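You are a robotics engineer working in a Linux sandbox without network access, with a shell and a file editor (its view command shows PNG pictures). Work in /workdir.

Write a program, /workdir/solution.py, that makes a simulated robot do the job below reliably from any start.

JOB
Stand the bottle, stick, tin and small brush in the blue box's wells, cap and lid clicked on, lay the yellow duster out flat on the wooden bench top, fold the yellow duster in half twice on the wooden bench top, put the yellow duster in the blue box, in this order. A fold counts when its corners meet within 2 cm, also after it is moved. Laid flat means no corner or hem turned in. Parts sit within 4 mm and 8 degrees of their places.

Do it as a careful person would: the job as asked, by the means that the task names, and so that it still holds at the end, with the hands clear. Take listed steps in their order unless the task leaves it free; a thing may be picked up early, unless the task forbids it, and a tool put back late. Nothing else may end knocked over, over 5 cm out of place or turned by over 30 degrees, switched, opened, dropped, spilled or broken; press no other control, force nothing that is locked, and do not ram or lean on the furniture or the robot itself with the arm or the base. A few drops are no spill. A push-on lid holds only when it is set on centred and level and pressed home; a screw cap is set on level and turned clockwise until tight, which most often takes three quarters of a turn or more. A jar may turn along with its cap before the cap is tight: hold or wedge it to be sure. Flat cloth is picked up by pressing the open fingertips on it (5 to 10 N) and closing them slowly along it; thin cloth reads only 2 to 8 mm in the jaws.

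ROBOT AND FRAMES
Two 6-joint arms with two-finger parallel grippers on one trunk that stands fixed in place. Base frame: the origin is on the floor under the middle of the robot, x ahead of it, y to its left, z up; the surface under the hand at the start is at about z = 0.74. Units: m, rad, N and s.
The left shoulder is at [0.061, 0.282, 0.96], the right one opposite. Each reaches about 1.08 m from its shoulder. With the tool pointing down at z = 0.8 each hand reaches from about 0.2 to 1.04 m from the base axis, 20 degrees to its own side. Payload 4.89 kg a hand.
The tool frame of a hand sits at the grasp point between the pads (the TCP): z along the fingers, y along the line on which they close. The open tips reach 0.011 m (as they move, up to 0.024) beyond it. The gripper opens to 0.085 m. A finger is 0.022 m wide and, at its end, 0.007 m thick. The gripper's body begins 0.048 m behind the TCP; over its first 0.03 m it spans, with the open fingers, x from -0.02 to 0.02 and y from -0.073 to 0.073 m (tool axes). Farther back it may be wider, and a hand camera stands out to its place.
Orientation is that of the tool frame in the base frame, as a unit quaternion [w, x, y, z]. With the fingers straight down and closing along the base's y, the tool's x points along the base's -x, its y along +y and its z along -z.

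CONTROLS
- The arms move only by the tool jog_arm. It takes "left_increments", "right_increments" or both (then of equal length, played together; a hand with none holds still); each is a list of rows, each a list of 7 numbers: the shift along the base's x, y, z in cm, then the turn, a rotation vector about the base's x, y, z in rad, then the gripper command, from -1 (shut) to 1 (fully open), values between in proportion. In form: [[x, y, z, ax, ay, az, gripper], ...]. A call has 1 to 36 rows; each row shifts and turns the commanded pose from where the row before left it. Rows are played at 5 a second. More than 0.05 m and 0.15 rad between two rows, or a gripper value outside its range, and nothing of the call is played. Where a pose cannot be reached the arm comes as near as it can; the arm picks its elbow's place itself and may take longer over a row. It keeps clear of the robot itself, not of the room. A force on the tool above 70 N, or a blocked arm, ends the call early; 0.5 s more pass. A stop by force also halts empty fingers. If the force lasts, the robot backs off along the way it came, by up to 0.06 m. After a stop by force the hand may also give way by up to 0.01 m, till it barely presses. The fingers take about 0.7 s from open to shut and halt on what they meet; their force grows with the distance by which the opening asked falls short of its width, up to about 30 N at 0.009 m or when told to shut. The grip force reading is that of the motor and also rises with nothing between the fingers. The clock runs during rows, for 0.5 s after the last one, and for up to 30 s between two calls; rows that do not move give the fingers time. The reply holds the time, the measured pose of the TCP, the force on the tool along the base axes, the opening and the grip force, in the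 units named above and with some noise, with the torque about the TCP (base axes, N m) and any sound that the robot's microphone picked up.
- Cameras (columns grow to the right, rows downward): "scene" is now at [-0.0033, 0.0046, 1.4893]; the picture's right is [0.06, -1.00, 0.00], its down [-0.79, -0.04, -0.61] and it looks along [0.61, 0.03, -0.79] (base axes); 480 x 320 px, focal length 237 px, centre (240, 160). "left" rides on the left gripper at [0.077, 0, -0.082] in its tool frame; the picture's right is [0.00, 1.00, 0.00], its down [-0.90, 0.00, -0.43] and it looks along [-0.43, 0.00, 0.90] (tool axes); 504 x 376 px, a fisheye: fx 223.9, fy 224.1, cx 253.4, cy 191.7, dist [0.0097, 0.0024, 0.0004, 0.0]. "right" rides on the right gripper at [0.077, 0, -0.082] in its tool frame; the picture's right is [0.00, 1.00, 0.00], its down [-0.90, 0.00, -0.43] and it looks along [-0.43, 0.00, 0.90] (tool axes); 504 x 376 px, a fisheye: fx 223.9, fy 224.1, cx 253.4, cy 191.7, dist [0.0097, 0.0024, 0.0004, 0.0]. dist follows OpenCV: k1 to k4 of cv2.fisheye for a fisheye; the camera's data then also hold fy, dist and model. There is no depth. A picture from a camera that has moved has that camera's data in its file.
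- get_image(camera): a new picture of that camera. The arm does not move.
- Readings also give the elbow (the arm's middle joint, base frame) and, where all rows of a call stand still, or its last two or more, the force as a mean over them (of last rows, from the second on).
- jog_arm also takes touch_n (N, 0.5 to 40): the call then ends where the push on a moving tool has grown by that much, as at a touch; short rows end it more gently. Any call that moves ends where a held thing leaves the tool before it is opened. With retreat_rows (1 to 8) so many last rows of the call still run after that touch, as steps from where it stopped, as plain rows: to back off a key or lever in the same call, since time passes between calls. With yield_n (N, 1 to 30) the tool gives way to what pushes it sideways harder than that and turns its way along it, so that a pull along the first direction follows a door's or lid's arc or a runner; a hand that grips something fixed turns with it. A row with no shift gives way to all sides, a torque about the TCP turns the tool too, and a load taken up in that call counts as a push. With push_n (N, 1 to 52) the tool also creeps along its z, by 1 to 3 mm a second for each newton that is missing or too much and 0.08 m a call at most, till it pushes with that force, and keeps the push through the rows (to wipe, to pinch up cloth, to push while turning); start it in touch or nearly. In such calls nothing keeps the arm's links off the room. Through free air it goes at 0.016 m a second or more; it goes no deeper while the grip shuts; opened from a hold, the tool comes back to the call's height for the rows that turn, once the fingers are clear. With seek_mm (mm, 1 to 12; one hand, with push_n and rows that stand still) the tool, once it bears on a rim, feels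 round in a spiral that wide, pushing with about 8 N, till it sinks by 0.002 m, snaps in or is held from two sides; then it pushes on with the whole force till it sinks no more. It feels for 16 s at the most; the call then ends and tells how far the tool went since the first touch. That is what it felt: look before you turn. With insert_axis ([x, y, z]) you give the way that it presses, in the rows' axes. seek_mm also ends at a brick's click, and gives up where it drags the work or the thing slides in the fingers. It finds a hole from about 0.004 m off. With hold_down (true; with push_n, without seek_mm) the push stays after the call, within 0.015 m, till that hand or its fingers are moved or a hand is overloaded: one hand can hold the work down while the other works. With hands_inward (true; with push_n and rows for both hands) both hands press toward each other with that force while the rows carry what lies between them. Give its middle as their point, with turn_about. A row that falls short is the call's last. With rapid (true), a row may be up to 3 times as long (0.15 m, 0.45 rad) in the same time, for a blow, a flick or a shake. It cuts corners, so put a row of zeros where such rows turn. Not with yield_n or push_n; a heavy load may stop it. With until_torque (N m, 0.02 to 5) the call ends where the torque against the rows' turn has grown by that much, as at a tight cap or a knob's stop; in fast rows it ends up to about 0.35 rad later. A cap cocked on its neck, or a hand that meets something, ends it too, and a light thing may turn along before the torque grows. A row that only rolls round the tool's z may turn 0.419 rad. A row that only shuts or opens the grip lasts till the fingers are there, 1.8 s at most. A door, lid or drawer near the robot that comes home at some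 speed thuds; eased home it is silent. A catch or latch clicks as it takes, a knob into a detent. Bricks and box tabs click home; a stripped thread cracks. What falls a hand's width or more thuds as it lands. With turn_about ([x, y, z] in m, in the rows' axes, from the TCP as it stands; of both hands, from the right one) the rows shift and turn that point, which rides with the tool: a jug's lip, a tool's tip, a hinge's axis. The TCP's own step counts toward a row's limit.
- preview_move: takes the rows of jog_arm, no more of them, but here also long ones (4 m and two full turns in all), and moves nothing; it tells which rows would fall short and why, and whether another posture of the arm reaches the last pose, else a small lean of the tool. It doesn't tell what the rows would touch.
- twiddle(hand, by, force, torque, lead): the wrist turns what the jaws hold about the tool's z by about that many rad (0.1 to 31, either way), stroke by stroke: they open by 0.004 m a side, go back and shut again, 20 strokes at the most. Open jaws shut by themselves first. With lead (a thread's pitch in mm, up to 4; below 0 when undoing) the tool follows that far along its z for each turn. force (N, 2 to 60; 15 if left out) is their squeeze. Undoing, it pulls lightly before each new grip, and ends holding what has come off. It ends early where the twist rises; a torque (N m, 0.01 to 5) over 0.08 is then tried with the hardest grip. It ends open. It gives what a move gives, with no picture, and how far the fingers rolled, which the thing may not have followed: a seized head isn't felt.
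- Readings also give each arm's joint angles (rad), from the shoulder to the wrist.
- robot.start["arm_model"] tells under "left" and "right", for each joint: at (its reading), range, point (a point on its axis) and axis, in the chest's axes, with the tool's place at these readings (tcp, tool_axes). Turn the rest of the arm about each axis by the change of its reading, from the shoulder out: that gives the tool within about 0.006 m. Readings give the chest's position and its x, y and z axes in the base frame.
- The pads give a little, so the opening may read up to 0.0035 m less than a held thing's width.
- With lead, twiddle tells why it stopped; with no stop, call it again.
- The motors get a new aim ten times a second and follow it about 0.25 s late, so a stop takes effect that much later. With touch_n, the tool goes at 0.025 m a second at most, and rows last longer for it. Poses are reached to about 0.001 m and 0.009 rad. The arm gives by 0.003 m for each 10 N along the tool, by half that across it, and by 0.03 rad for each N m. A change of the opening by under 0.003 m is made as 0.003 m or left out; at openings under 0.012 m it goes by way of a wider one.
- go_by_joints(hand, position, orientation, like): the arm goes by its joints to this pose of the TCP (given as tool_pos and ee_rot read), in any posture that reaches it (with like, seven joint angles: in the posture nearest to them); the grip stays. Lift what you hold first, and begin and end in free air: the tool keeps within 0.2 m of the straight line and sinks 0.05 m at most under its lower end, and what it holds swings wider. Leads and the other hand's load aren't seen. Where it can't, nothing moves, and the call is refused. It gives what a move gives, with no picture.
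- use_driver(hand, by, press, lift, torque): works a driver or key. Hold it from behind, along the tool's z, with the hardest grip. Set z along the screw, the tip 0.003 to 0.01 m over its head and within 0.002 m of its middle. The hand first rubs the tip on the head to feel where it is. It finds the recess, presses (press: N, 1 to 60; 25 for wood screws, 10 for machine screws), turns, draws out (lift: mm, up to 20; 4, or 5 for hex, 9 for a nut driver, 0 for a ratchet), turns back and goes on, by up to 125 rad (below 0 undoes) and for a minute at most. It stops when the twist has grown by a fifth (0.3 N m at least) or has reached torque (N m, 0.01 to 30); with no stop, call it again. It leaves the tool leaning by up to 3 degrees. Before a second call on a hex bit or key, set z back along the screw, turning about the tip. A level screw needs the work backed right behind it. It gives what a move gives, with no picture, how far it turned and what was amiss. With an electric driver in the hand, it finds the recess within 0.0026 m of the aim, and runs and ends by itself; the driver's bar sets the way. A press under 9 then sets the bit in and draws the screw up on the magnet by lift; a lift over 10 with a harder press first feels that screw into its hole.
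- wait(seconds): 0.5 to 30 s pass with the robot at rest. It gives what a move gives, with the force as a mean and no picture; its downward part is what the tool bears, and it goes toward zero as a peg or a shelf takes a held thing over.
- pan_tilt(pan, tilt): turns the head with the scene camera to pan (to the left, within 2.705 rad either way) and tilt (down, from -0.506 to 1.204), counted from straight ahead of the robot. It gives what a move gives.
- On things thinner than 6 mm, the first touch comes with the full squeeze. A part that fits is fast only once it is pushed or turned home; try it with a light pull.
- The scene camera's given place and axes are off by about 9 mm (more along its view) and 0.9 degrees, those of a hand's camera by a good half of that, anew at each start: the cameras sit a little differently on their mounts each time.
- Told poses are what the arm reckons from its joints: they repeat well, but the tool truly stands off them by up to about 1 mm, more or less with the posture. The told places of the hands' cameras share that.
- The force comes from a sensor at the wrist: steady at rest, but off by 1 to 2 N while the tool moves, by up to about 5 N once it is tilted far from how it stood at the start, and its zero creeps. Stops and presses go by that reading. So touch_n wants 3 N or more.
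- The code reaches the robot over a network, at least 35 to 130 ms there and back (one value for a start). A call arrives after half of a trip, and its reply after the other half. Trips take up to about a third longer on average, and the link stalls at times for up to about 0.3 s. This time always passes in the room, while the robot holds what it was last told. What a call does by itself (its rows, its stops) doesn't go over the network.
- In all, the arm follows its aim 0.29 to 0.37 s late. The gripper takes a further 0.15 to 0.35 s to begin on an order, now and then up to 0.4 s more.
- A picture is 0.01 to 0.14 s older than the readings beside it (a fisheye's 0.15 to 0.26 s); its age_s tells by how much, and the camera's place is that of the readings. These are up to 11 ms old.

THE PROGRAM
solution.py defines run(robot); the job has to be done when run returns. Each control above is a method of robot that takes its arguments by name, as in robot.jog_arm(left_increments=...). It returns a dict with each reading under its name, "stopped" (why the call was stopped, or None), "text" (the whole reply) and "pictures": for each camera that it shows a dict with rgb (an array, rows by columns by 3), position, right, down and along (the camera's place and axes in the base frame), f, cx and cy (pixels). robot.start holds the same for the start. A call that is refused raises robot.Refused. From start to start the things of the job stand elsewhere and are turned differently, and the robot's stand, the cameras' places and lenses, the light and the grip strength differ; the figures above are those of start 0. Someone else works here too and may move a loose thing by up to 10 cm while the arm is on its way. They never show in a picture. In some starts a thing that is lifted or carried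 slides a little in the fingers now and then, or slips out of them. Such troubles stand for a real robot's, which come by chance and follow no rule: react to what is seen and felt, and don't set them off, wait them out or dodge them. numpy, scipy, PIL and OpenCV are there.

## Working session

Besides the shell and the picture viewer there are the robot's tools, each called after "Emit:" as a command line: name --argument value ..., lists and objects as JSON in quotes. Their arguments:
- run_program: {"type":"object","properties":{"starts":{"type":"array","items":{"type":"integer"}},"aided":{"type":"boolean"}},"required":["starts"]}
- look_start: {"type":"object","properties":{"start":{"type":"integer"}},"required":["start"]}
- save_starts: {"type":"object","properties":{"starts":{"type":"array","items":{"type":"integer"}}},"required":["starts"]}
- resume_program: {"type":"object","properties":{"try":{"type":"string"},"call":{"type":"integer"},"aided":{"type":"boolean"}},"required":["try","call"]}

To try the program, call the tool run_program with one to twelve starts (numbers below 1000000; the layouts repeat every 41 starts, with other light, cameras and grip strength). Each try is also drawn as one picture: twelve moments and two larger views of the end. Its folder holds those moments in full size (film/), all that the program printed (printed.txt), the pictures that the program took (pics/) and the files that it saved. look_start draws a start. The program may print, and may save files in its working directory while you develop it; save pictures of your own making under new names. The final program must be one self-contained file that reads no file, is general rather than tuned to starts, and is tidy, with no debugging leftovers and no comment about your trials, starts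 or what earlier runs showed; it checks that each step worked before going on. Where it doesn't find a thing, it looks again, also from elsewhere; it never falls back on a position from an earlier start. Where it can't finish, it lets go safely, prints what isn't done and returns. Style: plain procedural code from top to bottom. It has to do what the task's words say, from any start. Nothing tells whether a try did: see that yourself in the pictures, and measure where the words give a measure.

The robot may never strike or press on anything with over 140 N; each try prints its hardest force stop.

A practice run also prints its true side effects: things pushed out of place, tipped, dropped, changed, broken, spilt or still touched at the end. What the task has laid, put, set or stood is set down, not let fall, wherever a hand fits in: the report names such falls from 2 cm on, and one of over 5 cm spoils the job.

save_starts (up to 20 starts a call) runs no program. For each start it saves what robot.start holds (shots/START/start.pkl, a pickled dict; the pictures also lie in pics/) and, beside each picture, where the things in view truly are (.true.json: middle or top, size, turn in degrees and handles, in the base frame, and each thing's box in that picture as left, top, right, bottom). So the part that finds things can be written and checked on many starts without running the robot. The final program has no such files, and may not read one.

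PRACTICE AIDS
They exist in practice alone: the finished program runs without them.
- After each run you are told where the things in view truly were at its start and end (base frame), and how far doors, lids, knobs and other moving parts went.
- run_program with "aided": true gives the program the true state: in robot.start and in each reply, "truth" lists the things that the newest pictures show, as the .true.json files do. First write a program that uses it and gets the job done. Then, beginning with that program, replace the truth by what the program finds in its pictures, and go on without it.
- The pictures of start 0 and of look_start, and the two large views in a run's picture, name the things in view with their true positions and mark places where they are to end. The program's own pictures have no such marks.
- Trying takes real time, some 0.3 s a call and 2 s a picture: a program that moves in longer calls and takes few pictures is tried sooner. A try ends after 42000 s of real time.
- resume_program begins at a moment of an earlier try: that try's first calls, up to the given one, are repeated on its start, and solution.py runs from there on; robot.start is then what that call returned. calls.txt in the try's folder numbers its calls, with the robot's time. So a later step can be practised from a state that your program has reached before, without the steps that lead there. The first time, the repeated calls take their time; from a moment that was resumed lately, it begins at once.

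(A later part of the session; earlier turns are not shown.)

```bash
cd /workdir/dev; cat p4_hands.py p5_parts.py
```

```text
# ---------------------------------------------------------------- keeping clear and looking

def gripper_balls(position, yaw, lean, width):
    """Balls (x, y, z, radius) that cover the fingers, the gripper's body and the camera."""
    tip = tip_length(width)
    balls = [(x, side * (width / 2 + 0.004), tip - back, 0.004)
             for side in (-1, 1) for x in (-0.007, 0.007) for back in (0.004, 0.014, 0.026)]
    balls += [(0, side * (width / 2 + 0.014), tip - 0.045, 0.014) for side in (-1, 1)]
    balls += [(0, y, -0.068, 0.022) for y in (-0.05, -0.025, 0, 0.025, 0.05)]
    balls = np.array(balls + [(0, 0, -0.115, 0.042), (*CAMERA_AT, 0.028)])
    balls[:, :3] = position + attitude(yaw, lean).apply(balls[:, :3])
    return balls


def load_balls(hand, position, yaw, lean):
    """Small balls round the foot of the part that the hand holds."""
    if st.load[hand] is None:
        return np.zeros((0, 4))
    name, offset, turn = st.load[hand]
    points = position + attitude(yaw, lean).apply(offset + turn.apply(rim(PARTS[name].size, 0.0, 12)[0]))
    return np.c_[points, np.full(len(points), 0.002)]


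def posts(*leaving_out):
    """Upright cylinders (x, y, radius, top) that stand for all things on the bench."""
    box = grid_points(st.box, st.box_yaw, *np.subtract(BOX, 0.006), 0.0124).reshape(-1, 3)
    things = [np.c_[box[:, :2], np.zeros((len(box), 2)) + [0.007, TABLE + FOAM]]] * ("box" not in leaving_out)
    things += [[[*place[:2], np.linalg.norm(PARTS[name].size), place[2] + PARTS[name].height]]
               for name, (place, _) in st.places.items() if name not in leaving_out]
    things += [np.c_[points, np.zeros((len(points), 2)) + [0.003, top]]
               for name, (points, top) in st.patches.items() if name not in leaving_out]
    return np.concatenate(things + [np.zeros((1, 4))])


def clearance(balls, cylinders):
    aside = np.hypot(*(balls[:, None, :2] - cylinders[:, :2]).transpose(2, 0, 1)) - cylinders[:, 2]
    above = balls[:, 2:3] - cylinders[:, 3]
    return float(np.min(np.hypot(np.maximum(aside, 0), np.maximum(above, 0)) - balls[:, 3:]))


def settle(hand, position, yaw, lean=NO_LEAN, step=0.045, **options):
    """Go straight to a pose and make up for what is missing; returns why the move stopped, or None."""
    for _ in range(3):
        stopped = travel({hand: [(position, yaw, lean)]}, step, **options)
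        if stopped or np.linalg.norm(tool_position(hand) - position) < 0.0006:
            return stopped
    if np.linalg.norm(tool_position(hand) - position) > 0.004:
        raise Trouble("the %s hand did not get to %s" % (hand, np.round(position, 2)))
    return None


def way_over(hand, position, yaw, lean):
    """A path to this pose that passes over the things on the bench, but no higher than it must."""
    start, (start_yaw, start_lean) = tool_position(hand), yaw_and_lean(tool_rotation(hand))
    ends = np.array([np.r_[start, unwound(hand, start, start_yaw), start_lean],
                     np.r_[position, unwound(hand, position, yaw), lean]])
    cylinders = posts(st.load[hand] and st.load[hand][0])
    for z in np.arange(min(*ends[:, 2], 1.04), 1.05, 0.01):
        ends[:, 2] = np.maximum(ends[:, 2], z)
        poses = [(p[:3], p[3], p[4:]) for p in np.linspace(*ends, 4 + int(flat_distance(start, position) / 0.02))]
        if all(clearance(np.r_[gripper_balls(*p, opening(hand)), load_balls(hand, *p)], cylinders) > 0.012
               for p in poses):
            break
    return [poses[0], poses[-1], (position, yaw, lean)]


def park(hand):
    if np.linalg.norm(tool_position(hand) - PARK[hand]) > 0.02:
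        for _ in range(2):
            travel({hand: way_over(hand, PARK[hand], 0.0, NO_LEAN)})
            if np.linalg.norm(tool_position(hand) - PARK[hand]) < 0.02:
                break


def approach(hand, position, yaw, lean=NO_LEAN, step=0.045):
    """Bring one hand to a pose in free air."""
    stopped = travel({hand: way_over(hand, position, yaw, lean)}, step)
    if not stopped and np.linalg.norm(tool_position(hand) - position) > 0.002:
        stopped = settle(hand, position, yaw, lean, step)
    if stopped:
        raise Trouble(stopped)


def go(hand, position, yaw, lean=NO_LEAN, step=0.045):
    """Bring one hand to a pose in free air, with the other one out of its way."""
    park(HANDS[hand == "left"])
    approach(hand, position, yaw, lean, step)


def hand_view(hand, picture):
    """The view of a picture just taken; the open gripper in it tells how the camera sits."""
    if opening(hand) > 0.084 and len(st.mounts[hand]) < 5:
        st.mounts[hand].append(find_mount(make_view(picture, np.zeros(3), np.eye(3), np.zeros(6))))
    best = max(quality for _, quality in st.mounts[hand])
    mount = np.mean([mount for mount, quality in st.mounts[hand] if quality > 0.8 * best], 0)
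    axes = tool_rotation(hand).as_matrix()
    return make_view(picture, tool_position(hand) + axes @ CAMERA_AT, axes @ CAMERA_AXES, mount)


def look(hand):
    play({hand: still_rows(hand, 1)})
    return add_tints(hand_view(hand, st.robot.get_image(camera=hand)["pictures"][hand]), bench_points(0.015))


def look_at(hand, point, distance, yaw):
    """Look down on a point with the fingers open, from nearer the shoulder if need be."""
    st.grip[hand] = 1.0
    target, out = point + 0.03 * heading(yaw), heading(bearing(point - shoulder(hand)))
    for tilt in np.arange(0.0, 0.9, 0.05):
        position = target + distance * (math.cos(tilt) * UP - math.sin(tilt) * out)
        if can_reach(hand, position, yaw, tilt * out[:2]):
            approach(hand, position, yaw, tilt * out[:2])
            return look(hand)
    raise Trouble("the %s hand cannot look at %s" % (hand, np.round(point, 2)))


def shown_by_all(views, colour, points):
    """Which points have this colour in every view that shows them."""
    values = np.array([sample(likeness(view, colour), project(view, points), np.nan) for view in views])
    return np.any(values > 0.4, 0) & ~np.any(values < 0.15, 0)


def first_look():
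    """Find the box and the bench top roughly, with the head's camera."""
    picture = st.robot.start["pictures"]["scene"]
    ahead = grid_points(np.array([0.7, 0.0, TABLE]), 0.0, 0.45, 0.5, 0.015)
    for pan in (0.0, 0.5, -0.5, None):
        axes = np.array([picture["right"], picture["down"], picture["along"]]).T
        view = add_tints(make_view(picture, np.array(picture["position"]), axes, np.zeros(6)), ahead)
        if find_box([view], ahead):
            add_tints(view, grid_points(st.box, st.box_yaw, 0.3, 0.3, 0.01))
            if find_bench([view], in_box(-0.3, -BENCH_WIDTH / 2, 0.0), st.box_yaw, 0.3):
                return
        if pan is not None:
            travel({hand: [(PARK[hand], 0.0, NO_LEAN)] for hand in HANDS})
            keep(st.robot.pan_tilt(pan=pan, tilt=0.9))
            picture = st.robot.get_image(camera="scene")["pictures"]["scene"]
    raise Trouble("the blue box on its bench was not found")


def look_round():
    """Pictures of the work place from above; each round is taken from slightly other places."""
    views = []
    aside = 0.03 * heading(2.4 * st.rounds) * (st.rounds > 0)
    st.rounds += 1
    for hand, u, v in LOOKOUTS:
        position = on_bench(u, v, 1.02) + aside
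        lean = least_lean(hand, position, st.bench_yaw, most=0.5)
        if lean is not None:
            st.grip[hand] = 1.0
            go(hand, position, st.bench_yaw, lean)
            views.append(look(hand))
    return views


def survey():
    """Find the bench, the box, the duster and the parts that are still loose; returns the views."""
    views = look_round()
    if st.rounds == 1:
        find_bench(views, st.bench_corner, st.bench_yaw, 0.06)
    if not find_box(views, bench_points(0.012)):
        raise Trouble("the blue box was not found")
    fit_box(min(views, key=lambda view: np.linalg.norm(view.position - st.box)))
    places = on_ground(bench_points(0.004).reshape(-1, 3))
    st.places = {name: (seat(name), st.box_yaw) for name in st.done}
    for name in ("stick", "cap", "tin", "brush", "lid", "bottle"):
        if name not in st.done:
            taken = [place for place, _ in st.places.values()] + st.mistakes[name][-2:]
            free = np.all([np.hypot(*(places - place)[:, :2].T) > 0.024 for place in taken + [np.zeros(3)]], 0)
            place, yaw, score = find_part(views, name, places[free])
            if score > 0.12:
                st.places[name] = place, yaw
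    points = bench_points(0.006).reshape(-1, 3) + 0.02 * UP
    green = points[shown_by_all(views, GREEN, points)]
    if "cap" in st.places:
        green = green[np.hypot(*(green - st.places["cap"][0])[:, :2].T) > 0.035]
    st.patches = {"duster": (points[shown_by_all(views, YELLOW, points)][:, :2], TABLE + 0.055),
                  "tray": (green[:, :2], TABLE + 0.026)}
    return views


# ---------------------------------------------------------------- the parts

def grip_width(name, turn):
    """The width of a part between jaws whose yaw is turned by this much from the part's own."""
    size = PARTS[name].size
    return 2 * (size[int(abs(math.cos(turn)) > 0.7)] if np.ndim(size) else size)


def grasp_pose(name, place, yaw, tilt, width):
    """The pose that holds an upright part, the fingers tilted about the line on which they close."""
    part, lean = PARTS[name], tilt * heading(yaw)[:2]
    contact = place + (part.height - part.depth + 0.006 * math.cos(tilt) + 0.011 * abs(math.sin(tilt))) * UP
    return contact - attitude(yaw, lean).apply([0, 0, tip_length(width) - 0.006]), yaw, lean


def room_for(hand, position, yaw, lean, width, cylinders):
    """The gripper's clearance in this pose, or None if the arm cannot come down to it from above."""
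    if can_reach(hand, position, yaw, lean) and can_reach(hand, position + 0.08 * UP, yaw, lean):
        return clearance(gripper_balls(position, yaw, lean, width), cylinders)
    return None


def seat_yaws(name, turn):
    """The yaws in which a hand may set the part in, the best first."""
    if name == "brush":
        return [st.box_yaw + turn, st.box_yaw + turn + math.pi]
    return [st.box_yaw + side * (math.pi / 2 + off) for off in (0, 0.4, -0.4, 0.8, -0.8) for side in (1, -1)]


def seating_yaw(hand, name, turn, tilt):
    """The yaw in which the hand has most room to set the part in, or None."""
    width, cylinders = grip_width(name, turn), posts(name, "box", "duster", *PARTS[name].closes[:1])
    rooms = [(room_for(hand, *grasp_pose(name, seat(name), yaw, tilt, width), width + 0.01, cylinders), yaw)
             for yaw in seat_yaws(name, turn)]
    rooms = [(min(room, 0.006), yaw) for room, yaw in rooms if room is not None and room > 0.001]
    return max(rooms, key=lambda option: option[0])[1] if rooms else None


def plan_grasp(name, *leaving_out):
    """The hand, its turn from the part's yaw and its tilt that take the part best and can also set it in."""
    place, part_yaw = st.places[name]
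    cylinders, options = posts(name, *leaving_out), []
    cylinders = cylinders[np.hypot(*(cylinders[:, :2] - place[:2]).T) < 0.2]
    turns = np.arange(4) * math.pi / 2 if name == "brush" else np.arange(24) * math.pi / 12
    for tilt in sorted(np.arange(-8, 9) / 10, key=abs):
        if options and min(options)[0] < abs(tilt):
            break
        for hand in HANDS:
            for turn in turns:
                width = grip_width(name, turn)
                position, yaw, lean = grasp_pose(name, place, part_yaw + turn, tilt, width)
                room = room_for(hand, position, yaw, lean, width + 0.012, np.r_[cylinders, np.zeros((1, 4))])
                if room is not None and room > 0.0005 and seating_yaw(hand, name, turn, tilt) is not None:
                    cost = (abs(tilt) + 25 * max(0.0, 0.012 - room) + 0.05 * (hand == "right") + 4 * (width - 0.02)
                            + 0.04 * abs(wrap(yaw - arm_heading(hand, position))))
                    options.append((cost - 4 * (grip_width(name, 0.0) - 0.02), hand, turn, tilt))
    return min(options)[1:] if options else None


def check_hold(hand, width):
    if not width - 0.007 < opening(hand) < width + 0.002:
        raise Trouble("the part is not in the %s hand" % hand)


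def cloth_at_fingers(view, middle, yaw, width):
    """Whether the view shows the duster where the fingers would close on a low part."""
    if middle[2] > TABLE + 0.032:
        return False
    swept = [grid_points(middle + side * (width / 2 + 0.003) * heading(yaw + math.pi / 2), yaw, 0.012, 0.006, 0.003)
             for side in (-1, 1)]
    return any(np.nanmean(sample(likeness(view, YELLOW), project(view, points))) > 0.08 for points in swept)


def take(name):
    """Pick a part up; returns the hand, its turn from the part's yaw and its tilt."""
    plan, height = plan_grasp(name) or plan_grasp(name, "duster"), 0.05
    for _ in range(6):
        if plan is None:
            raise Trouble("there is no way to take hold of the %s" % name)
        hand, turn, tilt = plan
        width = grip_width(name, turn)
        place, yaw = st.places[name]
        position, tool_yaw, lean = grasp_pose(name, place, yaw + turn, tilt, width)
        st.grip[hand] = grip_command(width + 0.012)
        go(hand, position + (PARTS[name].depth + height) * UP, tool_yaw, lean)
        view = look(hand)
        found = measure_part(view, name, place)
        if found is None:
            st.mistakes[name].append(place)
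            raise Trouble("the %s is not where it was" % name)
        st.places[name] = found[0], yaw + wrap(found[1] - yaw, math.pi)
        if height < 0.05 and flat_distance(found[0], place) < 0.004:
            break
        if flat_distance(found[0], place) > 0.006:
            plan = plan_grasp(name) or plan_grasp(name, "duster")
        height = 0.022
    place, yaw = st.places[name]
    position, tool_yaw, lean = grasp_pose(name, place, yaw + turn, tilt, width)
    if cloth_at_fingers(view, place + (PARTS[name].height - PARTS[name].depth / 2) * UP, tool_yaw, width):
        pull_duster_from(place)
        raise Trouble("the duster lay on the %s" % name)
    settle(hand, at_height(position, tool_position(hand)[2]), tool_yaw, lean)
    if settle(hand, position, tool_yaw, lean, 0.005, touch_n=8):
        raise Trouble("the fingers met something on their way to the %s" % name)
    set_jaws([hand], width - 0.002)
    play({hand: [[0.0] * 6 + [-1.0]] * 2})
    check_hold(hand, width)
    to_tool = tool_rotation(hand).inv()
    st.load[hand] = name, to_tool.apply(place - tool_position(hand)) * [1, 0, 1], to_tool * Rotation.from_euler("z", yaw)
    return hand, turn, tilt


def carrying_pose(hand, foot, yaw):
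    """The pose of the hand in which its load stands upright at foot, with the hand at about this yaw."""
    _, offset, turn = st.load[hand]
    rotation = turn.inv()
    rotation = Rotation.from_euler("z", yaw - yaw_and_lean(rotation)[0]) * rotation
    return (foot - rotation.apply(offset), *yaw_and_lean(rotation))


def load_foot(hand):
    return tool_position(hand) + tool_rotation(hand).apply(st.load[hand][1])


def measure_load(hand, view):
    """See whether the part has slid or tipped between the fingers, and if so take it as it now sits."""
    name, _, turn = st.load[hand]
    before = tool_rotation(hand) * turn
    if name != "brush":
        before = before * Rotation.from_euler("z", bearing(turn.inv().apply([0, 1, 0])) - math.pi / 2)
    across = np.abs((before.inv() * tool_rotation(hand)).apply([0, 1, 0]))[:2] > 0.7
    spans = [*np.where(across, 0.001, 0.01), 0.012, *(0.15 * across), 0]
    foot, rotation, quality = fit_part(view, name, load_foot(hand), before, spans)
    points = silhouette(PARTS[name].tiers, before.inv().apply(view.position - load_foot(hand)))[0]
    moved = project(view, foot + rotation.apply(points)) - project(view, load_foot(hand) + before.apply(points))
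    if quality > 0.2 and np.linalg.norm(moved, axis=1).mean() > 4.5:
        to_tool = tool_rotation(hand).inv()
        st.load[hand] = name, to_tool.apply(foot - tool_position(hand)), to_tool * rotation


def find_seat(view, name):
    """Where the view shows that the part's foot belongs, or None."""
    part = PARTS[name]
    if part.well:
        found = fit_wells(view) or (find_box([view], grid_points(st.box, st.box_yaw, 0.13, 0.13, 0.01))
                                    and fit_box(view) and fit_wells(view))
        return seat(name) if found else None
    found = measure_part(view, part.closes[0], seat(part.closes[0]), FOAM - WELL_FLOOR)
    return found and found[0] + part.closes[1] * UP


def lower_load(hand, target, yaw, entry):
    """Lower the load till it bears; returns how far its foot then is above the target."""
    settle(hand, *carrying_pose(hand, at_height(target, load_foot(hand)[2]), yaw))
    if not settle(hand, *carrying_pose(hand, target + (entry + 0.006) * UP, yaw), 0.005, touch_n=6):
        play({hand: [[0, 0, -0.2, 0, 0, 0, -1.0]] * int(entry / 0.002 + 7)}, touch_n=5)
    return load_foot(hand)[2] - target[2]


def release(hand, width):
    """Open the fingers a little and lift them off."""
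    name = st.load[hand][0]
    st.places[name], st.load[hand] = (load_foot(hand), st.box_yaw), None
    set_jaws([hand], width + 0.01)
    play({hand: still_rows(hand, 2)})
    shift(hand, (PARTS[name].depth + 0.02) * UP, 0.02)


def set_in(hand, name, turn, tilt):
    """Carry the held part to its well, or onto the part that it closes, and let go of it there."""
    part, width = PARTS[name], grip_width(name, turn)
    entry = FOAM - WELL_FLOOR if part.well else PARTS[part.closes[0]].height - part.closes[1]
    for attempt in range(2):
        yaw = seating_yaw(hand, name, turn, tilt)
        if yaw is None:
            break
        hover = seat(name) + (entry + 0.03) * UP + (0.025 + np.max(part.size)) * heading(yaw)
        cylinders = posts(name)
        while clearance(load_balls(hand, *carrying_pose(hand, hover, yaw)), cylinders) < 0.015:
            hover += 0.005 * UP
        go(hand, *carrying_pose(hand, hover, yaw), 0.03)
        check_hold(hand, width)
        view = look(hand)
        if attempt:
            measure_load(hand, view)
        target = find_seat(view, name)
        if target is None:
            break
        yaw += wrap(st.box_yaw + turn - yaw, math.pi) * (name == "brush")
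        short = lower_load(hand, target, yaw, entry)
        check_hold(hand, width)
        if short > 0.005:
            play({hand: still_rows(hand, 30)}, push_n=8, seek_mm=4, insert_axis=[0, 0, -1])
            short = load_foot(hand)[2] - target[2]
        if short < 0.005 + 0.002 * bool(part.well):
            release(hand, width)
            return
        shift(hand, 0.02 * UP, 0.01)
    raise Trouble("the %s did not go in" % name)


def press_home(hand, name):
    """Press a cap or lid on with the shut fingertips, till it clicks."""
    top = st.places[name][0] + PARTS[name].height * UP
    yaw = seating_yaw(hand, name, 0.0, 0.0)
    st.grip[hand] = -1.0
    go(hand, top + (tip_length(0.0) + 0.02) * UP, yaw)
    play({hand: still_rows(hand, 4)})
    settle(hand, top + (tip_length(0.0) + 0.005) * UP, yaw)
    play({hand: [[0, 0, -0.2, 0, 0, 0, -1.0]] * 10}, touch_n=4)
    for force in (30, 50):
        play({hand: still_rows(hand, 10)}, push_n=force)
        if any("snap" in line or "click" in line for line in st.heard):
            break
    shift(hand, 0.03 * UP, 0.015)
    if not any("snap" in line or "click" in line for line in st.heard):
        raise Trouble("the %s did not click on" % name)


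def check_seated(hand, name):
    """Look at a part that has been set in."""
    yaw = tool_yaw(hand)
    st.grip[hand] = 1.0
    go(hand, at_height(seat(name) + 0.04 * heading(yaw), 0.9), yaw)
    found = measure_part(look(hand), name, seat(name), FOAM - WELL_FLOOR if PARTS[name].well else 0.0)
    if found is None or flat_distance(found[0], seat(name)) > 0.008:
        raise Trouble("the %s does not sit in its place" % name)
    st.places[name] = found


def free_spot(hand, suits):
    """The nearest spot of the bench top, and the hand's yaw there, at which there is room for its load."""
    cylinders, spots = posts(st.load[hand][0]), bench_points(0.02)[3:-3, 3:-3].reshape(-1, 3)
    for spot in sorted(spots, key=lambda spot: flat_distance(spot, tool_position(hand))):
        if clearance(np.array([[*spot, 0.065]]), cylinders) > 0:
            for turn in (0.0, 0.8, -0.8, 1.6, -1.6, 2.4, -2.4, math.pi):
                room = room_for(hand, *carrying_pose(hand, spot, tool_yaw(hand) + turn), opening(hand) + 0.01, cylinders)
                if room is not None and room > 0.005 and suits(spot, turn):
                    return spot, tool_yaw(hand) + turn
    return None


def put_down(hand, suits=lambda spot, turn: True):
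    """Set what the hand holds on a free spot of the bench top, or just open it if it holds nothing."""
    if st.load[hand] is not None and opening(hand) > 0.015:
        found = free_spot(hand, suits)
        if found:
            go(hand, *carrying_pose(hand, found[0] + 0.025 * UP, found[1]), 0.03)
            lower_load(hand, *found, 0.004)
        else:
            play({hand: [[0, 0, -0.4, 0, 0, 0, -1.0]] * 60}, touch_n=5)
        release(hand, opening(hand))
        return
    st.load[hand] = None
    if st.grip[hand] < -0.9:
        set_jaws([hand], opening(hand) + 0.012)
    if tool_position(hand)[2] < 0.9:
        shift(hand, 0.06 * UP, 0.02)


def best_lie(views, name, places, yaws):
    """The score, place, yaw and holding distance of the way in which the views most likely show a part lying."""
    found = [(best_place(views, toppled_pattern(*lie), places.reshape(-1, 3), yaws), lie[0]) for lie in TOPPLED[name]]
    (place, yaw, score), grip = max(found, key=lambda option: option[0][2])
    return score, place, yaw, grip


def see_toppled(views, name):
    """For a toppled part: where to hold it, the yaw from its foot end to there, and how far that is; else None."""
    places, yaws = on_ground(bench_points(0.004).reshape(-1, 3)), np.arange(24) * math.pi / 12
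    places = np.concatenate([places_showing(views, stripes[-1][0], places, z) for _, z, stripes in TOPPLED[name]])
    score, place, _, _ = best_lie(views, name, places, yaws)
    if score < 0.3:
        return None
    hand = min(HANDS, key=lambda hand: flat_distance(shoulder(hand), place))
    park(HANDS[hand == "left"])
    views = [look_at(hand, place + 0.02 * heading(st.bench_yaw), 0.15, st.bench_yaw)]
    _, place, yaw, _ = best_lie(views, name, grid_points(place, 0.0, 0.036, 0.036, 0.003), yaws)
    score, *lie = best_lie(views, name, grid_points(place, 0.0, 0.004, 0.004, 0.001), yaw + np.linspace(-0.15, 0.15, 7))
    return lie if score > 0.45 else None


def toppled_grasp(name, place, yaw, grip, to_stand):
    """A hand and its pose that take a lying part, or None; to stand it up, the fingers must point well towards its foot."""
    width, cylinders = 2 * np.max(PARTS[name].size), posts(name, "duster")
    for tilt in (0.8, 0.7, 0.9, 0.6, 1.0) if to_stand else sorted(np.arange(-9, 6) / 10, key=abs):
        lean = -tilt * heading(yaw)[:2]
        contact = place + (0.004 + 0.006 * math.cos(tilt) + 0.011 * abs(math.sin(tilt))) * UP
        for facing in (yaw, yaw + math.pi):
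            position = contact - attitude(facing, lean).apply([0, 0, tip_length(width) - 0.006])
            camera_above_foot = (position + attitude(facing, lean).apply(CAMERA_AT) - place) @ heading(yaw) + grip
            for hand in HANDS:
                room = room_for(hand, position, facing, lean, width + 0.016, cylinders)
                if room is not None and room > 0.002 and (camera_above_foot > 0.04 or not to_stand):
                    return hand, position, facing, lean
    return None


def stand_up(name, place, yaw, grip):
    """Take a lying part and stand it on its foot end; or first lay it where a hand can take it that way."""
    width, direct = 2 * np.max(PARTS[name].size), toppled_grasp(name, place, yaw, grip, True)
    grasp = direct or toppled_grasp(name, place, yaw, grip, False)
    if grasp is None:
        raise Trouble("there is no way to take hold of the lying %s" % name)
    hand, position, facing, lean = grasp
    st.grip[hand] = grip_command(width + 0.016)
    go(hand, position + 0.05 * UP, facing, lean)
    settle(hand, position, facing, lean, 0.005, touch_n=8)
    set_jaws([hand], 0.0)
    check_hold(hand, width)
    foot, rotation = place, Rotation.from_euler("z", yaw)
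    if direct:
        foot = place + np.min(PARTS[name].size) * UP - grip * heading(yaw)
        rotation = Rotation.from_euler("zyz", [math.pi / 2, math.pi / 2, yaw])
    to_tool = tool_rotation(hand).inv()
    st.load[hand] = name, to_tool.apply(foot - tool_position(hand)) * [1, 0, 1], to_tool * rotation
    shift(hand, 0.08 * UP, 0.02)
    put_down(hand, lambda spot, turn: direct or toppled_grasp(name, spot, yaw + turn, grip, True))


def pack_part(name):
    """Stand one part in its well, or click it onto the part that it closes."""
    for attempt in range(9):
        try:
            views = survey() if attempt or not st.rounds else None
            lying = attempt and name in TOPPLED and see_toppled(views, name)
            if lying:
                stand_up(name, *lying)
                continue
            if name not in st.places:
                raise Trouble("the %s was not found" % name)
            hand, turn, tilt = take(name)
            st.heard = []
            set_in(hand, name, turn, tilt)
            if not PARTS[name].well:
                press_home(hand, name)
            check_seated(hand, name)
            st.done.append(name)
            return
        except Trouble as trouble:
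            print("%s: %s" % (name, trouble))
            for hand in HANDS:
                put_down(hand)
    raise Trouble("the %s is not in the box" % name)
```

```bash
cd /workdir/dev; cat p6_cloth.py p7_flat.py p8_fold.py p9_run.py
```

```text
# ---------------------------------------------------------------- handling the duster

def holds_cloth(hand):
    return opening(hand) > 0.0005


def level_pose(hand, points, yaw, width):
    """The pose nearest to upright at this yaw that has both open fingertips on the first point, and serves for the others."""
    options = [(2 * abs(tilt) + abs(turn) + flip / 3, yaw + turn + flip, tilt) for flip in (0.0, math.pi)
               for turn in np.arange(-3, 4) * 0.4 for tilt in np.arange(-14, 15) * 0.05]
    for _, yaw, tilt in sorted(options):
        lean = tilt * heading(yaw)[:2]
        back = 0.011 * abs(math.sin(tilt)) * UP - attitude(yaw, lean).apply([0, 0, tip_length(width)])
        if all(can_reach(hand, point + back + z * UP, yaw, lean) for point in points for z in (0.0, 0.07)):
            return points[0] + back, yaw, lean
    raise Trouble("the %s hand cannot reach the duster" % hand)


def come_down(hand, position, yaw, lean):
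    """Bring the hand over a pose and lower it till it touches."""
    approach(hand, position + 0.06 * UP, yaw, lean)
    travel({hand: [(position + 0.022 * UP, yaw, lean)]}, 0.02)
    play({hand: [[0, 0, -0.4, 0, 0, 0, st.grip[hand]]] * 8}, touch_n=4)


def pinch(hand, point, yaw, width, inward=np.zeros(3)):
    """Press the open fingertips on the cloth and close them along it; tells whether they hold cloth.

    The finger on the inward side, if one is given, stays where it is.
    """
    st.grip[hand] = grip_command(width)
    position, yaw, lean = level_pose(hand, [at_height(point, TABLE)], yaw, width)
    come_down(hand, position, yaw, lean)
    widths = [*np.linspace(width, 0.014, round((width - 0.014) / 0.006) + 1), 0.0]
    closing = heading(yaw + math.pi / 2)
    drift = 50 * np.sign(inward @ closing) * closing
    rows = [[*(drift * (a - b)), 0, 0, 0, grip_command(b)] for a, b in zip(widths, widths[1:])]
    play({hand: still_rows(hand, 3) + rows + [[0.0] * 6 + [-1.0]] * 4}, push_n=7)
    return holds_cloth(hand)


def pull_duster_from(place):
    """Draw the duster a few centimetres away from a part that it covers."""
    cloth = np.c_[st.patches["duster"][0], np.full(len(st.patches["duster"][0]), TABLE)]
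    near = cloth[np.linalg.norm(cloth - place, axis=1) < 0.1]
    if len(near):
        away = heading(bearing(near.mean(0) - place))
        yaw = bearing(away) - math.pi / 2
        hand = min(HANDS, key=lambda hand: flat_distance(shoulder(hand), place))
        park(HANDS[hand == "left"])
        if pinch(hand, place + 0.06 * away, yaw + math.pi * (abs(wrap(yaw - arm_heading(hand, place))) > 1.6), 0.04):
            shift(hand, 0.02 * UP + 0.045 * away, 0.012)
            shift(hand, 0.015 * (away - UP), 0.012)
        set_jaws([hand], 0.04)
        shift(hand, 0.08 * UP, 0.02)


# ---------------------------------------------------------------- seeing the duster

def is_duster(view, points):
    tint = sample(view.tint, project(view, points), np.nan)
    return (tint[..., 1] > 0.27) & (tint[..., 0] > -0.2)


def largest_outline(points, marked):
    """The outline, as u and v on the bench, of the largest patch of marked points in a millimetre grid."""
    mask = cv2.morphologyEx(np.uint8(marked), cv2.MORPH_OPEN, np.ones((3, 3)))
    mask = cv2.morphologyEx(mask, cv2.MORPH_CLOSE, cv2.getStructuringElement(cv2.MORPH_ELLIPSE, (15, 15)))
    outline = max(cv2.findContours(mask, cv2.RETR_EXTERNAL, cv2.CHAIN_APPROX_NONE)[0], key=cv2.contourArea, default=None)
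    if outline is None or cv2.contourArea(outline) < 600:
        raise Trouble("the duster is not to be seen")
    return bench_uv(points[outline[:, 0, 1], outline[:, 0, 0]])


def duster_outline(view):
    points = grid_points(on_bench(0.25, BENCH_WIDTH / 2, TABLE + 0.003), st.bench_yaw, 0.35, BENCH_WIDTH / 2, 0.001)
    return largest_outline(points, is_duster(view, points))


def see_duster(hand, place, height=0.36, yaw=0.0):
    """Look down on this place of the bench; returns the duster's outline."""
    return duster_outline(look_at(hand, on_bench(*place), height, st.bench_yaw + yaw))


def find_duster():
    """The duster's outline, wherever on the work place it lies."""
    for place in ((0.18, LANE), (0.3, 0.3), (0.15, 0.25)):
        try:
            outline = see_duster("left", place)
        except Trouble:
            continue
        middle = (outline.min(0) + outline.max(0)) / 2
        return outline if flat_distance(middle, place) < 0.12 else see_duster("left", middle)
    raise Trouble("the duster is not to be seen")


def plane_axes(yaw):
    return np.array([heading(yaw)[:2], heading(yaw + math.pi / 2)[:2]])


def sharpest_tip(outline):
    """The point of the outline's hull, clear of the box and the bench's end, with the least cloth round about it."""
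    disc = np.concatenate([rim(radius, 0.0, 36)[0][:, :2] for radius in (0.025, 0.04)])
    border, cylinders = np.float32(outline[::4]), posts()
    tips = [tip for tip in cv2.convexHull(border)[:, 0]
            if tip[0] > 0.02 and clearance(np.array([[*on_bench(*tip), 0.035]]), cylinders) > 0]
    return min(tips, default=None,
               key=lambda tip: sum(cv2.pointPolygonTest(border, tuple(spot), False) > 0 for spot in tip + disc))


def outline_corner(points):
    """Where the two edges meet, for an outline that has its corner at about the origin and its inside below zero."""
    nearest = points[np.argmin(np.linalg.norm(points, axis=1))]
    edges = [points[(points[:, k] > points[:, 1 - k]) & (np.abs(points[:, 1 - k] + 0.024) < 0.015), k] for k in (0, 1)]
    if min(len(edge) for edge in edges) < 10:
        return nearest
    corner = np.array([np.median(edge) for edge in edges])
    return corner if flat_distance(corner, nearest) < 0.012 else nearest


def shape_of(outline):
    """The rectangle that fits the outline, the outline's near and far corners on each hand's side, and the worst gap."""
    middle, _, angle = cv2.minAreaRect(np.float32(outline))
    yaw = wrap(math.radians(angle), math.pi / 2)

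    def misfit(numbers):
        return np.max(np.abs((outline - numbers[:2]) @ plane_axes(numbers[2]).T) - numbers[3:], 1)

    guess = [*middle, yaw, *np.abs((outline - middle) @ plane_axes(yaw).T).max(0)]
    numbers = least_squares(misfit, guess, loss="soft_l1", f_scale=0.001).x
    middle, axes, half = numbers[:2], plane_axes(numbers[2]), numbers[3:]
    corners, gaps = [], [np.abs(misfit(numbers)).max()]
    for signs in np.array([[-1, 1], [-1, -1], [1, 1], [1, -1]]):
        points = (outline - middle) @ axes.T * signs - half
        corners.append(middle + (outline_corner(points) + half) * signs @ axes)
        gaps.append(np.linalg.norm(points, axis=1).min())
    return SimpleNamespace(middle=middle, yaw=numbers[2], sides=2 * half, gap=max(gaps), area=cv2.contourArea(np.float32(outline)),
                           near=dict(zip(HANDS, corners[:2])), far=dict(zip(HANDS, corners[2:])))


# ---------------------------------------------------------------- laying the duster out

def bench_lean(lean):
    return lean @ plane_axes(st.bench_yaw)


def tip_pose(hand, place, height, yaw, lean=NO_LEAN):
    """The pose with the shut fingertips at this height over a place; place, yaw and lean count from the bench."""
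    tip, yaw, lean = on_bench(*place, TABLE + height), st.bench_yaw + yaw, bench_lean(lean)
    _, _, lean = pose(hand, tip - attitude(yaw, lean).apply([0, 0, tip_length(0.0)]), yaw, lean)
    return tip - attitude(yaw, lean).apply([0, 0, tip_length(0.0)]), yaw, lean


def tip_place(hand):
    return bench_uv(tool_position(hand) + tool_rotation(hand).apply([0, 0, tip_length(0.0)]))


def span_held():
    return flat_distance(tip_place("left"), tip_place("right"))


def lead(paths, step=0.03):
    """Lead the hands through their poses, and make sure that they got there."""
    stopped = travel(paths, step)
    if stopped or any(np.linalg.norm(tool_position(hand) - paths[hand][-1][0]) > 0.012 for hand in paths):
        raise Trouble(stopped or "the hands did not get where they should")


def carry(hand, stations, step=0.03):
    """Lead one hand with the cloth through stations of (place, height, yaw)."""
    lead({hand: [tip_pose(hand, *station) for station in stations]}, step)


def carry_between(span, stations, step=0.03):
    """Lead both hands, span apart and facing each other, through stations of (middle, height, yaw of the right)."""
    lead({hand: [tip_pose(hand, middle + SIDE[hand] * span / 2 * heading(yaw)[:2], height, yaw + math.pi * (hand == "left"))
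                 for middle, height, yaw in stations] for hand in HANDS}, step)


def lift_and_stretch(middle, height, yaw):
    """Lift the duster with both hands and draw them apart till it is taut; returns a span just short of that."""
    left, right = tip_place("left"), tip_place("right")
    carry_between(max(span_held() - 0.015, 0.17),
                  [((left + right) / 2, height / 2, bearing(left - right)), (middle, height, yaw)], 0.04)
    along = 0.4 * heading(st.bench_yaw + yaw)
    play({hand: [[*(SIDE[hand] * along), 0, 0, 0, -1.0]] * 25 for hand in HANDS}, touch_n=3.5)
    return span_held() - 0.012


def lift_off(hands):
    """Raise the hands off the duster, and draw them in a little."""
    play({hand: [[*(-0.6 * heading(bearing(tool_position(hand) - shoulder(hand)))[:2]), 2.5, 0, 0, 0, st.grip[hand]]] * 3
          for hand in hands})


def let_go(hands):
    set_jaws(hands, 0.05)
    play({hand: still_rows(hand, 2) for hand in hands})
    lift_off(hands)


def take_cloth(hand, place, yaw, inward=np.zeros(2)):
    """Pinch the duster at a place; after a miss, once more, wider and further inward."""
    for wider in (0.0, 0.015):
        if pinch(hand, on_bench(*(place + 0.8 * wider * inward)), st.bench_yaw + yaw, 0.044 + wider,
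                 on_bench(*inward) - on_bench(0.0, 0.0)):
            return
        let_go([hand])
    raise Trouble("the fingers did not catch the duster")


def outline_ring(outline, tip, radius):
    return outline[np.abs(np.linalg.norm(outline - tip, axis=1) - radius) < 0.003]


def take_tip(outline, tip, bite):
    """Pinch the duster with the left hand inside a tip of its outline, or in its middle if there is none."""
    if tip is None:
        take_cloth("left", outline.mean(0), 0.0)
    else:
        inward = unit(outline_ring(outline, tip, 0.04).mean(0) - tip)
        take_cloth("left", tip + bite * inward, bearing(inward))


def take_hem(hand, outline, corner, towards, distance=0.022):
    """Pinch the hem that leads from a corner towards a place, so that the ridge between the fingers runs along it."""
    along, inward = plane_axes(bearing(towards - corner))
    inward *= np.sign((outline.mean(0) - corner) @ inward)
    take_cloth(hand, corner + distance * along + 0.031 * inward, bearing(along), inward)


def trail_from_corner(outline):
    """Hang the duster from a tip and trail it over the bench top. Its tail is a corner: go on till the held tip is one too."""
    tip, yaw, landing = sharpest_tip(outline), -0.72, np.array([0.38, LANE - 0.16])
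    along = heading(yaw)[:2]
    for bite, length in ((0.026, 0.35), (0.026, 0.33), (0.045, 0.32), (0.026, 0.31), (0.045, 0.3)):
        take_tip(outline, tip, bite)
        carry("left", [(tip_place("left"), 0.3, tool_yaw("left") - st.bench_yaw), (landing, 0.42, yaw)], 0.045)
        carry("left", [(landing - way * along, height, yaw)
                       for way, height in ((0.1, 0.32), (0.22, 0.19), (0.33, 0.07), (0.4, 0.04), (0.48, 0.03))], 0.035)
        outline = see_duster("right", landing - 0.12 * along, 0.24, yaw + math.pi)
        tip = max(outline, key=lambda place: (place - landing) @ along)
        if flat_distance(tip, tip_place("left")) > length:
            return outline, tip
        let_go(["left"])
        park("right")
    raise Trouble("no corner of the duster was found")


def take_two_corners(outline):
    """Hang the duster from a corner and from a hem beside the opposite one: a neighbouring corner hangs lowest."""
    outline, tail = trail_from_corner(outline)
    aside = plane_axes(bearing(tip_place("left") - tail))[1]
    hem = max(outline_ring(outline, tail, 0.1), key=lambda place: abs((place - tail) @ aside) - 0.2 * place[1])
    take_hem("right", outline, tail, hem, 0.1)
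    across, start, yaw = heading(math.pi / 4)[:2], np.array([0.03, LANE - 0.17]), 3 * math.pi / 4
    span = lift_and_stretch(start + 0.03 * across, 0.28, yaw)
    carry_between(span, [(start + way * across, height, yaw) for way, height in
                         ((0.0, 0.25), (0.07, 0.17), (0.16, 0.08), (0.22, 0.04), (0.31, 0.03))], 0.025)
    let_go(["right"])
    outline = see_duster("right", start + 0.1 * across, 0.24, math.pi / 2)
    take_hem("right", outline, outline[np.argmin(outline @ across)], tip_place("left"))


def draw_sheet(span, stations):
    carry_between(span, [(np.array([u, LANE]), height, math.pi / 2) for u, height in stations], 0.025)


def share_behind():
    """How much of the bench top behind the hands the trailing duster covers."""
    points = grid_points(on_bench(0.22, LANE), st.bench_yaw, 0.08, 0.15, 0.005)
    return np.any([is_duster(look(hand), points) for hand in HANDS], 0).mean()


def lay_sheet():
    """Trail the duster along the bench top by two corners; if enough of it lies there, let the hem fall open over the end."""
    span = lift_and_stretch(np.array([0.33, LANE]), 0.31, math.pi / 2)
    if not 0.17 < span < 0.31:
        raise Trouble("the hands do not hold two neighbouring corners")
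    draw_sheet(span, ((0.36, 0.29), (0.31, 0.24), (0.2, 0.14), (0.1, 0.05), (0.06, 0.025)))
    if share_behind() > 0.3:
        draw_sheet(span, [(-0.02, 0.018)])
    let_go(HANDS)
    park("right")


def slide(place, yaw, by, turn=0.0):
    """Press the left hand's open fingertips on the flat duster, and shift and turn it with them."""
    st.grip["left"] = 1.0
    by = by * (1 + 0.005 / max(np.linalg.norm(by), 0.04))
    come_down("left", *level_pose("left", [on_bench(*place), on_bench(*(place + by))], st.bench_yaw + yaw, FULL_OPEN))
    count = max(2, math.ceil(np.linalg.norm(by) / 0.012), math.ceil(abs(turn) / 0.08))
    step = [*(100 * by @ plane_axes(st.bench_yaw) / count), 0, 0, 0, TURN_SLIP * turn / count, 1.0]
    play({"left": still_rows("left", 2) + [step] * count + still_rows("left", 1)}, push_n=4)
    lift_off(["left"])


def see_shape(middle, length):
    """The duster's shape, seen from no higher than its length asks."""
    return shape_of(see_duster("left", middle, 0.09 + length))


def put_duster_down():
    """Leave the duster on the bench top, whichever hands hold it."""
    holding = [hand for hand in HANDS if st.grip[hand] == -1]
    try:
        if holding:
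            play({hand: [[0, 0, 2.5, 0, 0, 0, -1.0]] * 3 for hand in holding})
        if len(holding) == 2:
            draw_sheet(np.clip(span_held(), 0.13, 0.24), ((0.08, 0.2), (0.3, 0.035)))
        elif holding:
            hand, other = holding[0], HANDS[holding[0] == "left"]
            approach(other, *(tip_pose(other, (-0.03, LANE + 0.15), 0.3, 0.0) if other == "left" else (PARK[other], 0.0)))
            carry(hand, [((u, LANE - 0.08), height, tool_yaw(hand) - st.bench_yaw) for u, height in ((0.1, 0.22), (0.3, 0.035))])
    except Trouble as trouble:
        print("duster:", trouble)
    set_jaws(HANDS, 0.05)
    for hand in HANDS:
        if tool_position(hand)[2] < TABLE + 0.12:
            shift(hand, 0.1 * UP, 0.025)
    park("right")


def lay_out():
    """Lay the duster out flat; returns its shape."""
    park("right")
    for attempt in range(8):
        outline = find_duster()
        shape = shape_of(outline)
        if outline[:, 0].min() < 0.003 and shape.area > 0.035:
            far = (shape.far["left"] + shape.far["right"]) / 2
            turn = np.clip(math.pi / 2 - bearing(shape.far["left"] - shape.far["right"]), -0.3, 0.3)
            slide(far - [0.045, 0.0], 0.0, [max(DUSTER + 0.022, far[0] + 0.02), LANE] - far, turn)
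            outline = find_duster()
            shape = shape_of(outline)
        if min(shape.sides) > DUSTER - 0.012 and shape.gap < 0.012 + 0.001 * attempt:
            return shape
        ends = max([(shape.near["left"], shape.near["right"]), (shape.near["right"], shape.far["right"])],
                   key=lambda ends: flat_distance(*ends))
        if flat_distance(*ends) > 0.25 and shape.area > 0.055 and attempt != 4:
            take_hem("left", outline, *ends)
            take_hem("right", outline, *ends[::-1])
        else:
            take_two_corners(outline)
        lay_sheet()
    raise Trouble("the duster does not lie flat")


# ---------------------------------------------------------------- folding the duster and putting it away

def pull(shape, near, lane):
    """Draw the duster, by the edge that leads, till it lies square in the lane with its near edge at this u."""
    length, along = shape.sides[0], heading(shape.yaw)[:2]
    way = math.copysign(length / 2 - 0.05, near + length / 2 - shape.middle[0])
    place = shape.middle + way * along
    slide(place, 0.0, [near + length / 2 + way, lane] - place, -shape.yaw)


def hang_over_end(shape, lane):
    """Slide the duster till its near edge hangs a little over the bench's end; returns its shape, as if it lay flat."""
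    length = shape.sides[0]
    for _ in range(4):
        pull(shape, -OVERHANG, lane)
        shape = see_shape((length / 2, lane), max(shape.sides))
        drooping = np.array([max(0.0, length - shape.sides[0] - 0.003), 0.0])
        shape.middle, shape.sides = shape.middle - drooping / 2, shape.sides + drooping
        shape.near = {hand: shape.near[hand] - drooping for hand in HANDS}
        if all(abs(shape.near[hand][0] + OVERHANG) < 0.0075 for hand in HANDS):
            break
    return shape


def edge_attitude(hand, tilt, turn=0.0):
    """Yaw and lean of a hand that holds the near edge, its fingers tilted about that edge away from the bench's end."""
    hanging = attitude(-SIDE[hand] * math.pi / 2, np.array([0.0, SPLAY[hand]]))
    return yaw_and_lean(Rotation.from_euler("yz", [-min(tilt, MOST_TILT[hand]), turn]) * hanging)


def edge_paths(places, stations, turn=0.0):
    """Paths for the hands that hold the near edge, through stations of (way beyond their places, height, tilt)."""
    return {hand: [tip_pose(hand, places[hand] + way * heading(turn)[:2], height, *edge_attitude(hand, tilt, turn))
                   for way, height, tilt in stations] for hand in HANDS}


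def scoop_pose(hand, place, height, width):
    """The pose in which the lower finger's tip is at this height over a place."""
    yaw, lean = edge_attitude(hand, MOST_TILT[hand])
    yaw, lean = st.bench_yaw + yaw, bench_lean(lean)
    _, y, z = attitude(yaw, lean).as_matrix().T
    return on_bench(*place, TABLE + height) + width / 2 * y * np.sign(y[2]) - tip_length(width) * z, yaw, lean


def clamp_edge(shape):
    """Scoop the overhanging edge up and take it flat between the jaws, near its ends."""
    width, across = 0.06, {hand: shape.near[hand][1] - SIDE[hand] * INSET for hand in HANDS}
    for hand in HANDS:
        st.grip[hand] = grip_command(width)
    lead(edge_paths({hand: np.array([0.0, across[hand] + 0.04 * SIDE[hand]]) for hand in HANDS}, [(-0.02, 0.17, 0.35)]), 0.045)
    for way, step in ((((-0.03, 0.04), (-0.028, -0.028), (-0.012, -0.028)), 0.025), (SCOOP, 0.008)):
        lead({hand: [scoop_pose(hand, (u, across[hand]), height, width) for u, height in way] for hand in HANDS}, step)
    rows = {}
    for hand in HANDS:
        widths = [width, 0.048, 0.036, 0.025, 0.014, 0.0]
        way = [tool_position(hand)] + [scoop_pose(hand, (SCOOP[-1][0], across[hand]), SCOOP[-1][1], w)[0] for w in widths[1:]]
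        rows[hand] = [[*(100 * (b - a)), 0, 0, 0, grip_command(w)] for a, b, w in zip(way, way[1:], widths[1:])]
        rows[hand] += [[0.0] * 6 + [-1.0]] * 4
    play(rows)
    if not all(holds_cloth(hand) for hand in HANDS):
        raise Trouble("the jaws did not catch the duster's edge")


def slip_off(yaw, way):
    """Open the jaws a little, and draw the fingers back from the edge that they held."""
    set_jaws(HANDS, 0.016)
    back = [*(-20 * way * heading(yaw)[:2]), 0.08, 0, 0, 0, grip_command(0.016)]
    play({hand: still_rows(hand, 2) + [back] * 5 for hand in HANDS})
    lift_off(HANDS)
    park("right")


def see_corner(hand, near):
    """Where the hand's camera shows the corner of the duster that lies under its fingers."""
    view, outward = look(hand), np.array([-1, SIDE[hand]])
    points = grid_points(on_bench(*near, TABLE + 0.003), st.bench_yaw, 0.06, 0.06, 0.001)
    yellowness = sample(view.tint, project(view, points), np.nan)[..., 1]
    outline = largest_outline(points, yellowness > max(0.27, 0.45 * np.nanpercentile(yellowness, 90))) * outward
    tip = outline[np.argmax(outline.sum(1))]
    return (tip + outline_corner(outline - tip)) * outward


def check_folded(shape, length, width):
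    if np.any(shape.sides > [length + 0.011, width + 0.014]) or min(shape.sides) < DUSTER / 2 - 0.012 or shape.gap > 0.017:
        raise Trouble("the corners of the folded duster do not meet")
    return shape


def fold(shape, lane, width):
    """Fold the duster in half; returns its new shape.

    It is lifted by its near edge, trailed up over the bench's end till its free edge lies on the top,
    and the held edge is laid back onto that one.
    """
    shape = hang_over_end(shape, lane)
    clamp_edge(shape)
    starts = {hand: tip_place(hand) for hand in HANDS}
    grips = {hand: starts[hand] - shape.near[hand] + [LANDING, 0.0] for hand in HANDS}
    corners = {hand: np.array([0.035, shape.near[hand][1]]) for hand in HANDS}
    lead(edge_paths(starts, DRAPE), 0.022)
    for way, height in ((0.016, 0.024), (0.0, 0.015)):
        corners = {hand: see_corner(hand, corners[hand]) for hand in HANDS}
        lead(edge_paths({hand: corners[hand] + grips[hand] for hand in HANDS}, [(way, height, 0.7)]), 0.006)
    slip_off(st.bench_yaw, 0.03)
    return check_folded(see_shape((0.035 + DUSTER / 4, lane), 0.8 * width), DUSTER / 2, width)


def quarter_turn(shape, lane):
    """Turn the folded duster so that its right edge is the near one; returns its new shape."""
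    middle = np.array([DUSTER / 2 + 0.025, lane])
    pull(shape, middle[0] - shape.sides[0] / 2, lane)
    slide(middle, 0.0, np.zeros(2), -math.pi / 2)
    return see_shape(middle, DUSTER)


def put_in_box(shape, lane):
    """Carry the folded duster by its open edge, and trail it into the box."""
    clamp_edge(hang_over_end(shape, lane))
    lifted = edge_paths({hand: tip_place(hand) for hand in HANDS}, ((0.01, 0.04, 0.9), (0.06, 0.12, 0.5), (0.1, 0.2, 0.3)))
    laid = edge_paths({hand: bench_uv(in_box(0.0, SIDE[hand] * span_held() / 2, 0.0)) for hand in HANDS},
                      ((0.05, 0.2, 0.3), (0.05, 0.165, 0.3), (-0.04, 0.07, 0.45), (-0.086, 0.022, 0.5)), st.box_yaw - st.bench_yaw)
    lead({hand: lifted[hand] + laid[hand] for hand in HANDS}, 0.02)
    slip_off(st.box_yaw, 0.02)
    middle = bench_uv(in_box(-0.039, 0.0, 0.0))
    if flat_distance(check_folded(see_shape(middle, DUSTER / 2), DUSTER / 2 + 0.003, DUSTER / 2).middle, middle) > 0.032:
        raise Trouble("the duster does not lie within the box")


def pack_duster():
    st.patches.pop("duster", None)
    lane = LANE - 0.04
    for _ in range(10):
        try:
            shape = fold(lay_out(), LANE, DUSTER)
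            shape = fold(quarter_turn(shape, lane), lane, DUSTER / 2)
            put_in_box(shape, lane)
            return
        except Trouble as trouble:
            print("duster:", trouble)
            put_duster_down()
    raise Trouble("the duster is not folded and in the box")


# ---------------------------------------------------------------- the job

def begin(robot):
    st.robot, st.heard, st.done, st.rounds = robot, [], [], 0
    st.grip, st.load = {hand: 1.0 for hand in HANDS}, {hand: None for hand in HANDS}
    st.mounts, st.mistakes = {hand: [] for hand in HANDS}, {name: [] for name in PARTS}
    st.places, st.patches = {}, {}
    keep(robot.start)


def run(robot):
    begin(robot)
    try:
        first_look()
        for name in PARTS:
            pack_part(name)
        pack_duster()
    except Trouble as trouble:
        print("Not done:", trouble)
    for hand in HANDS:
        park(hand)
```

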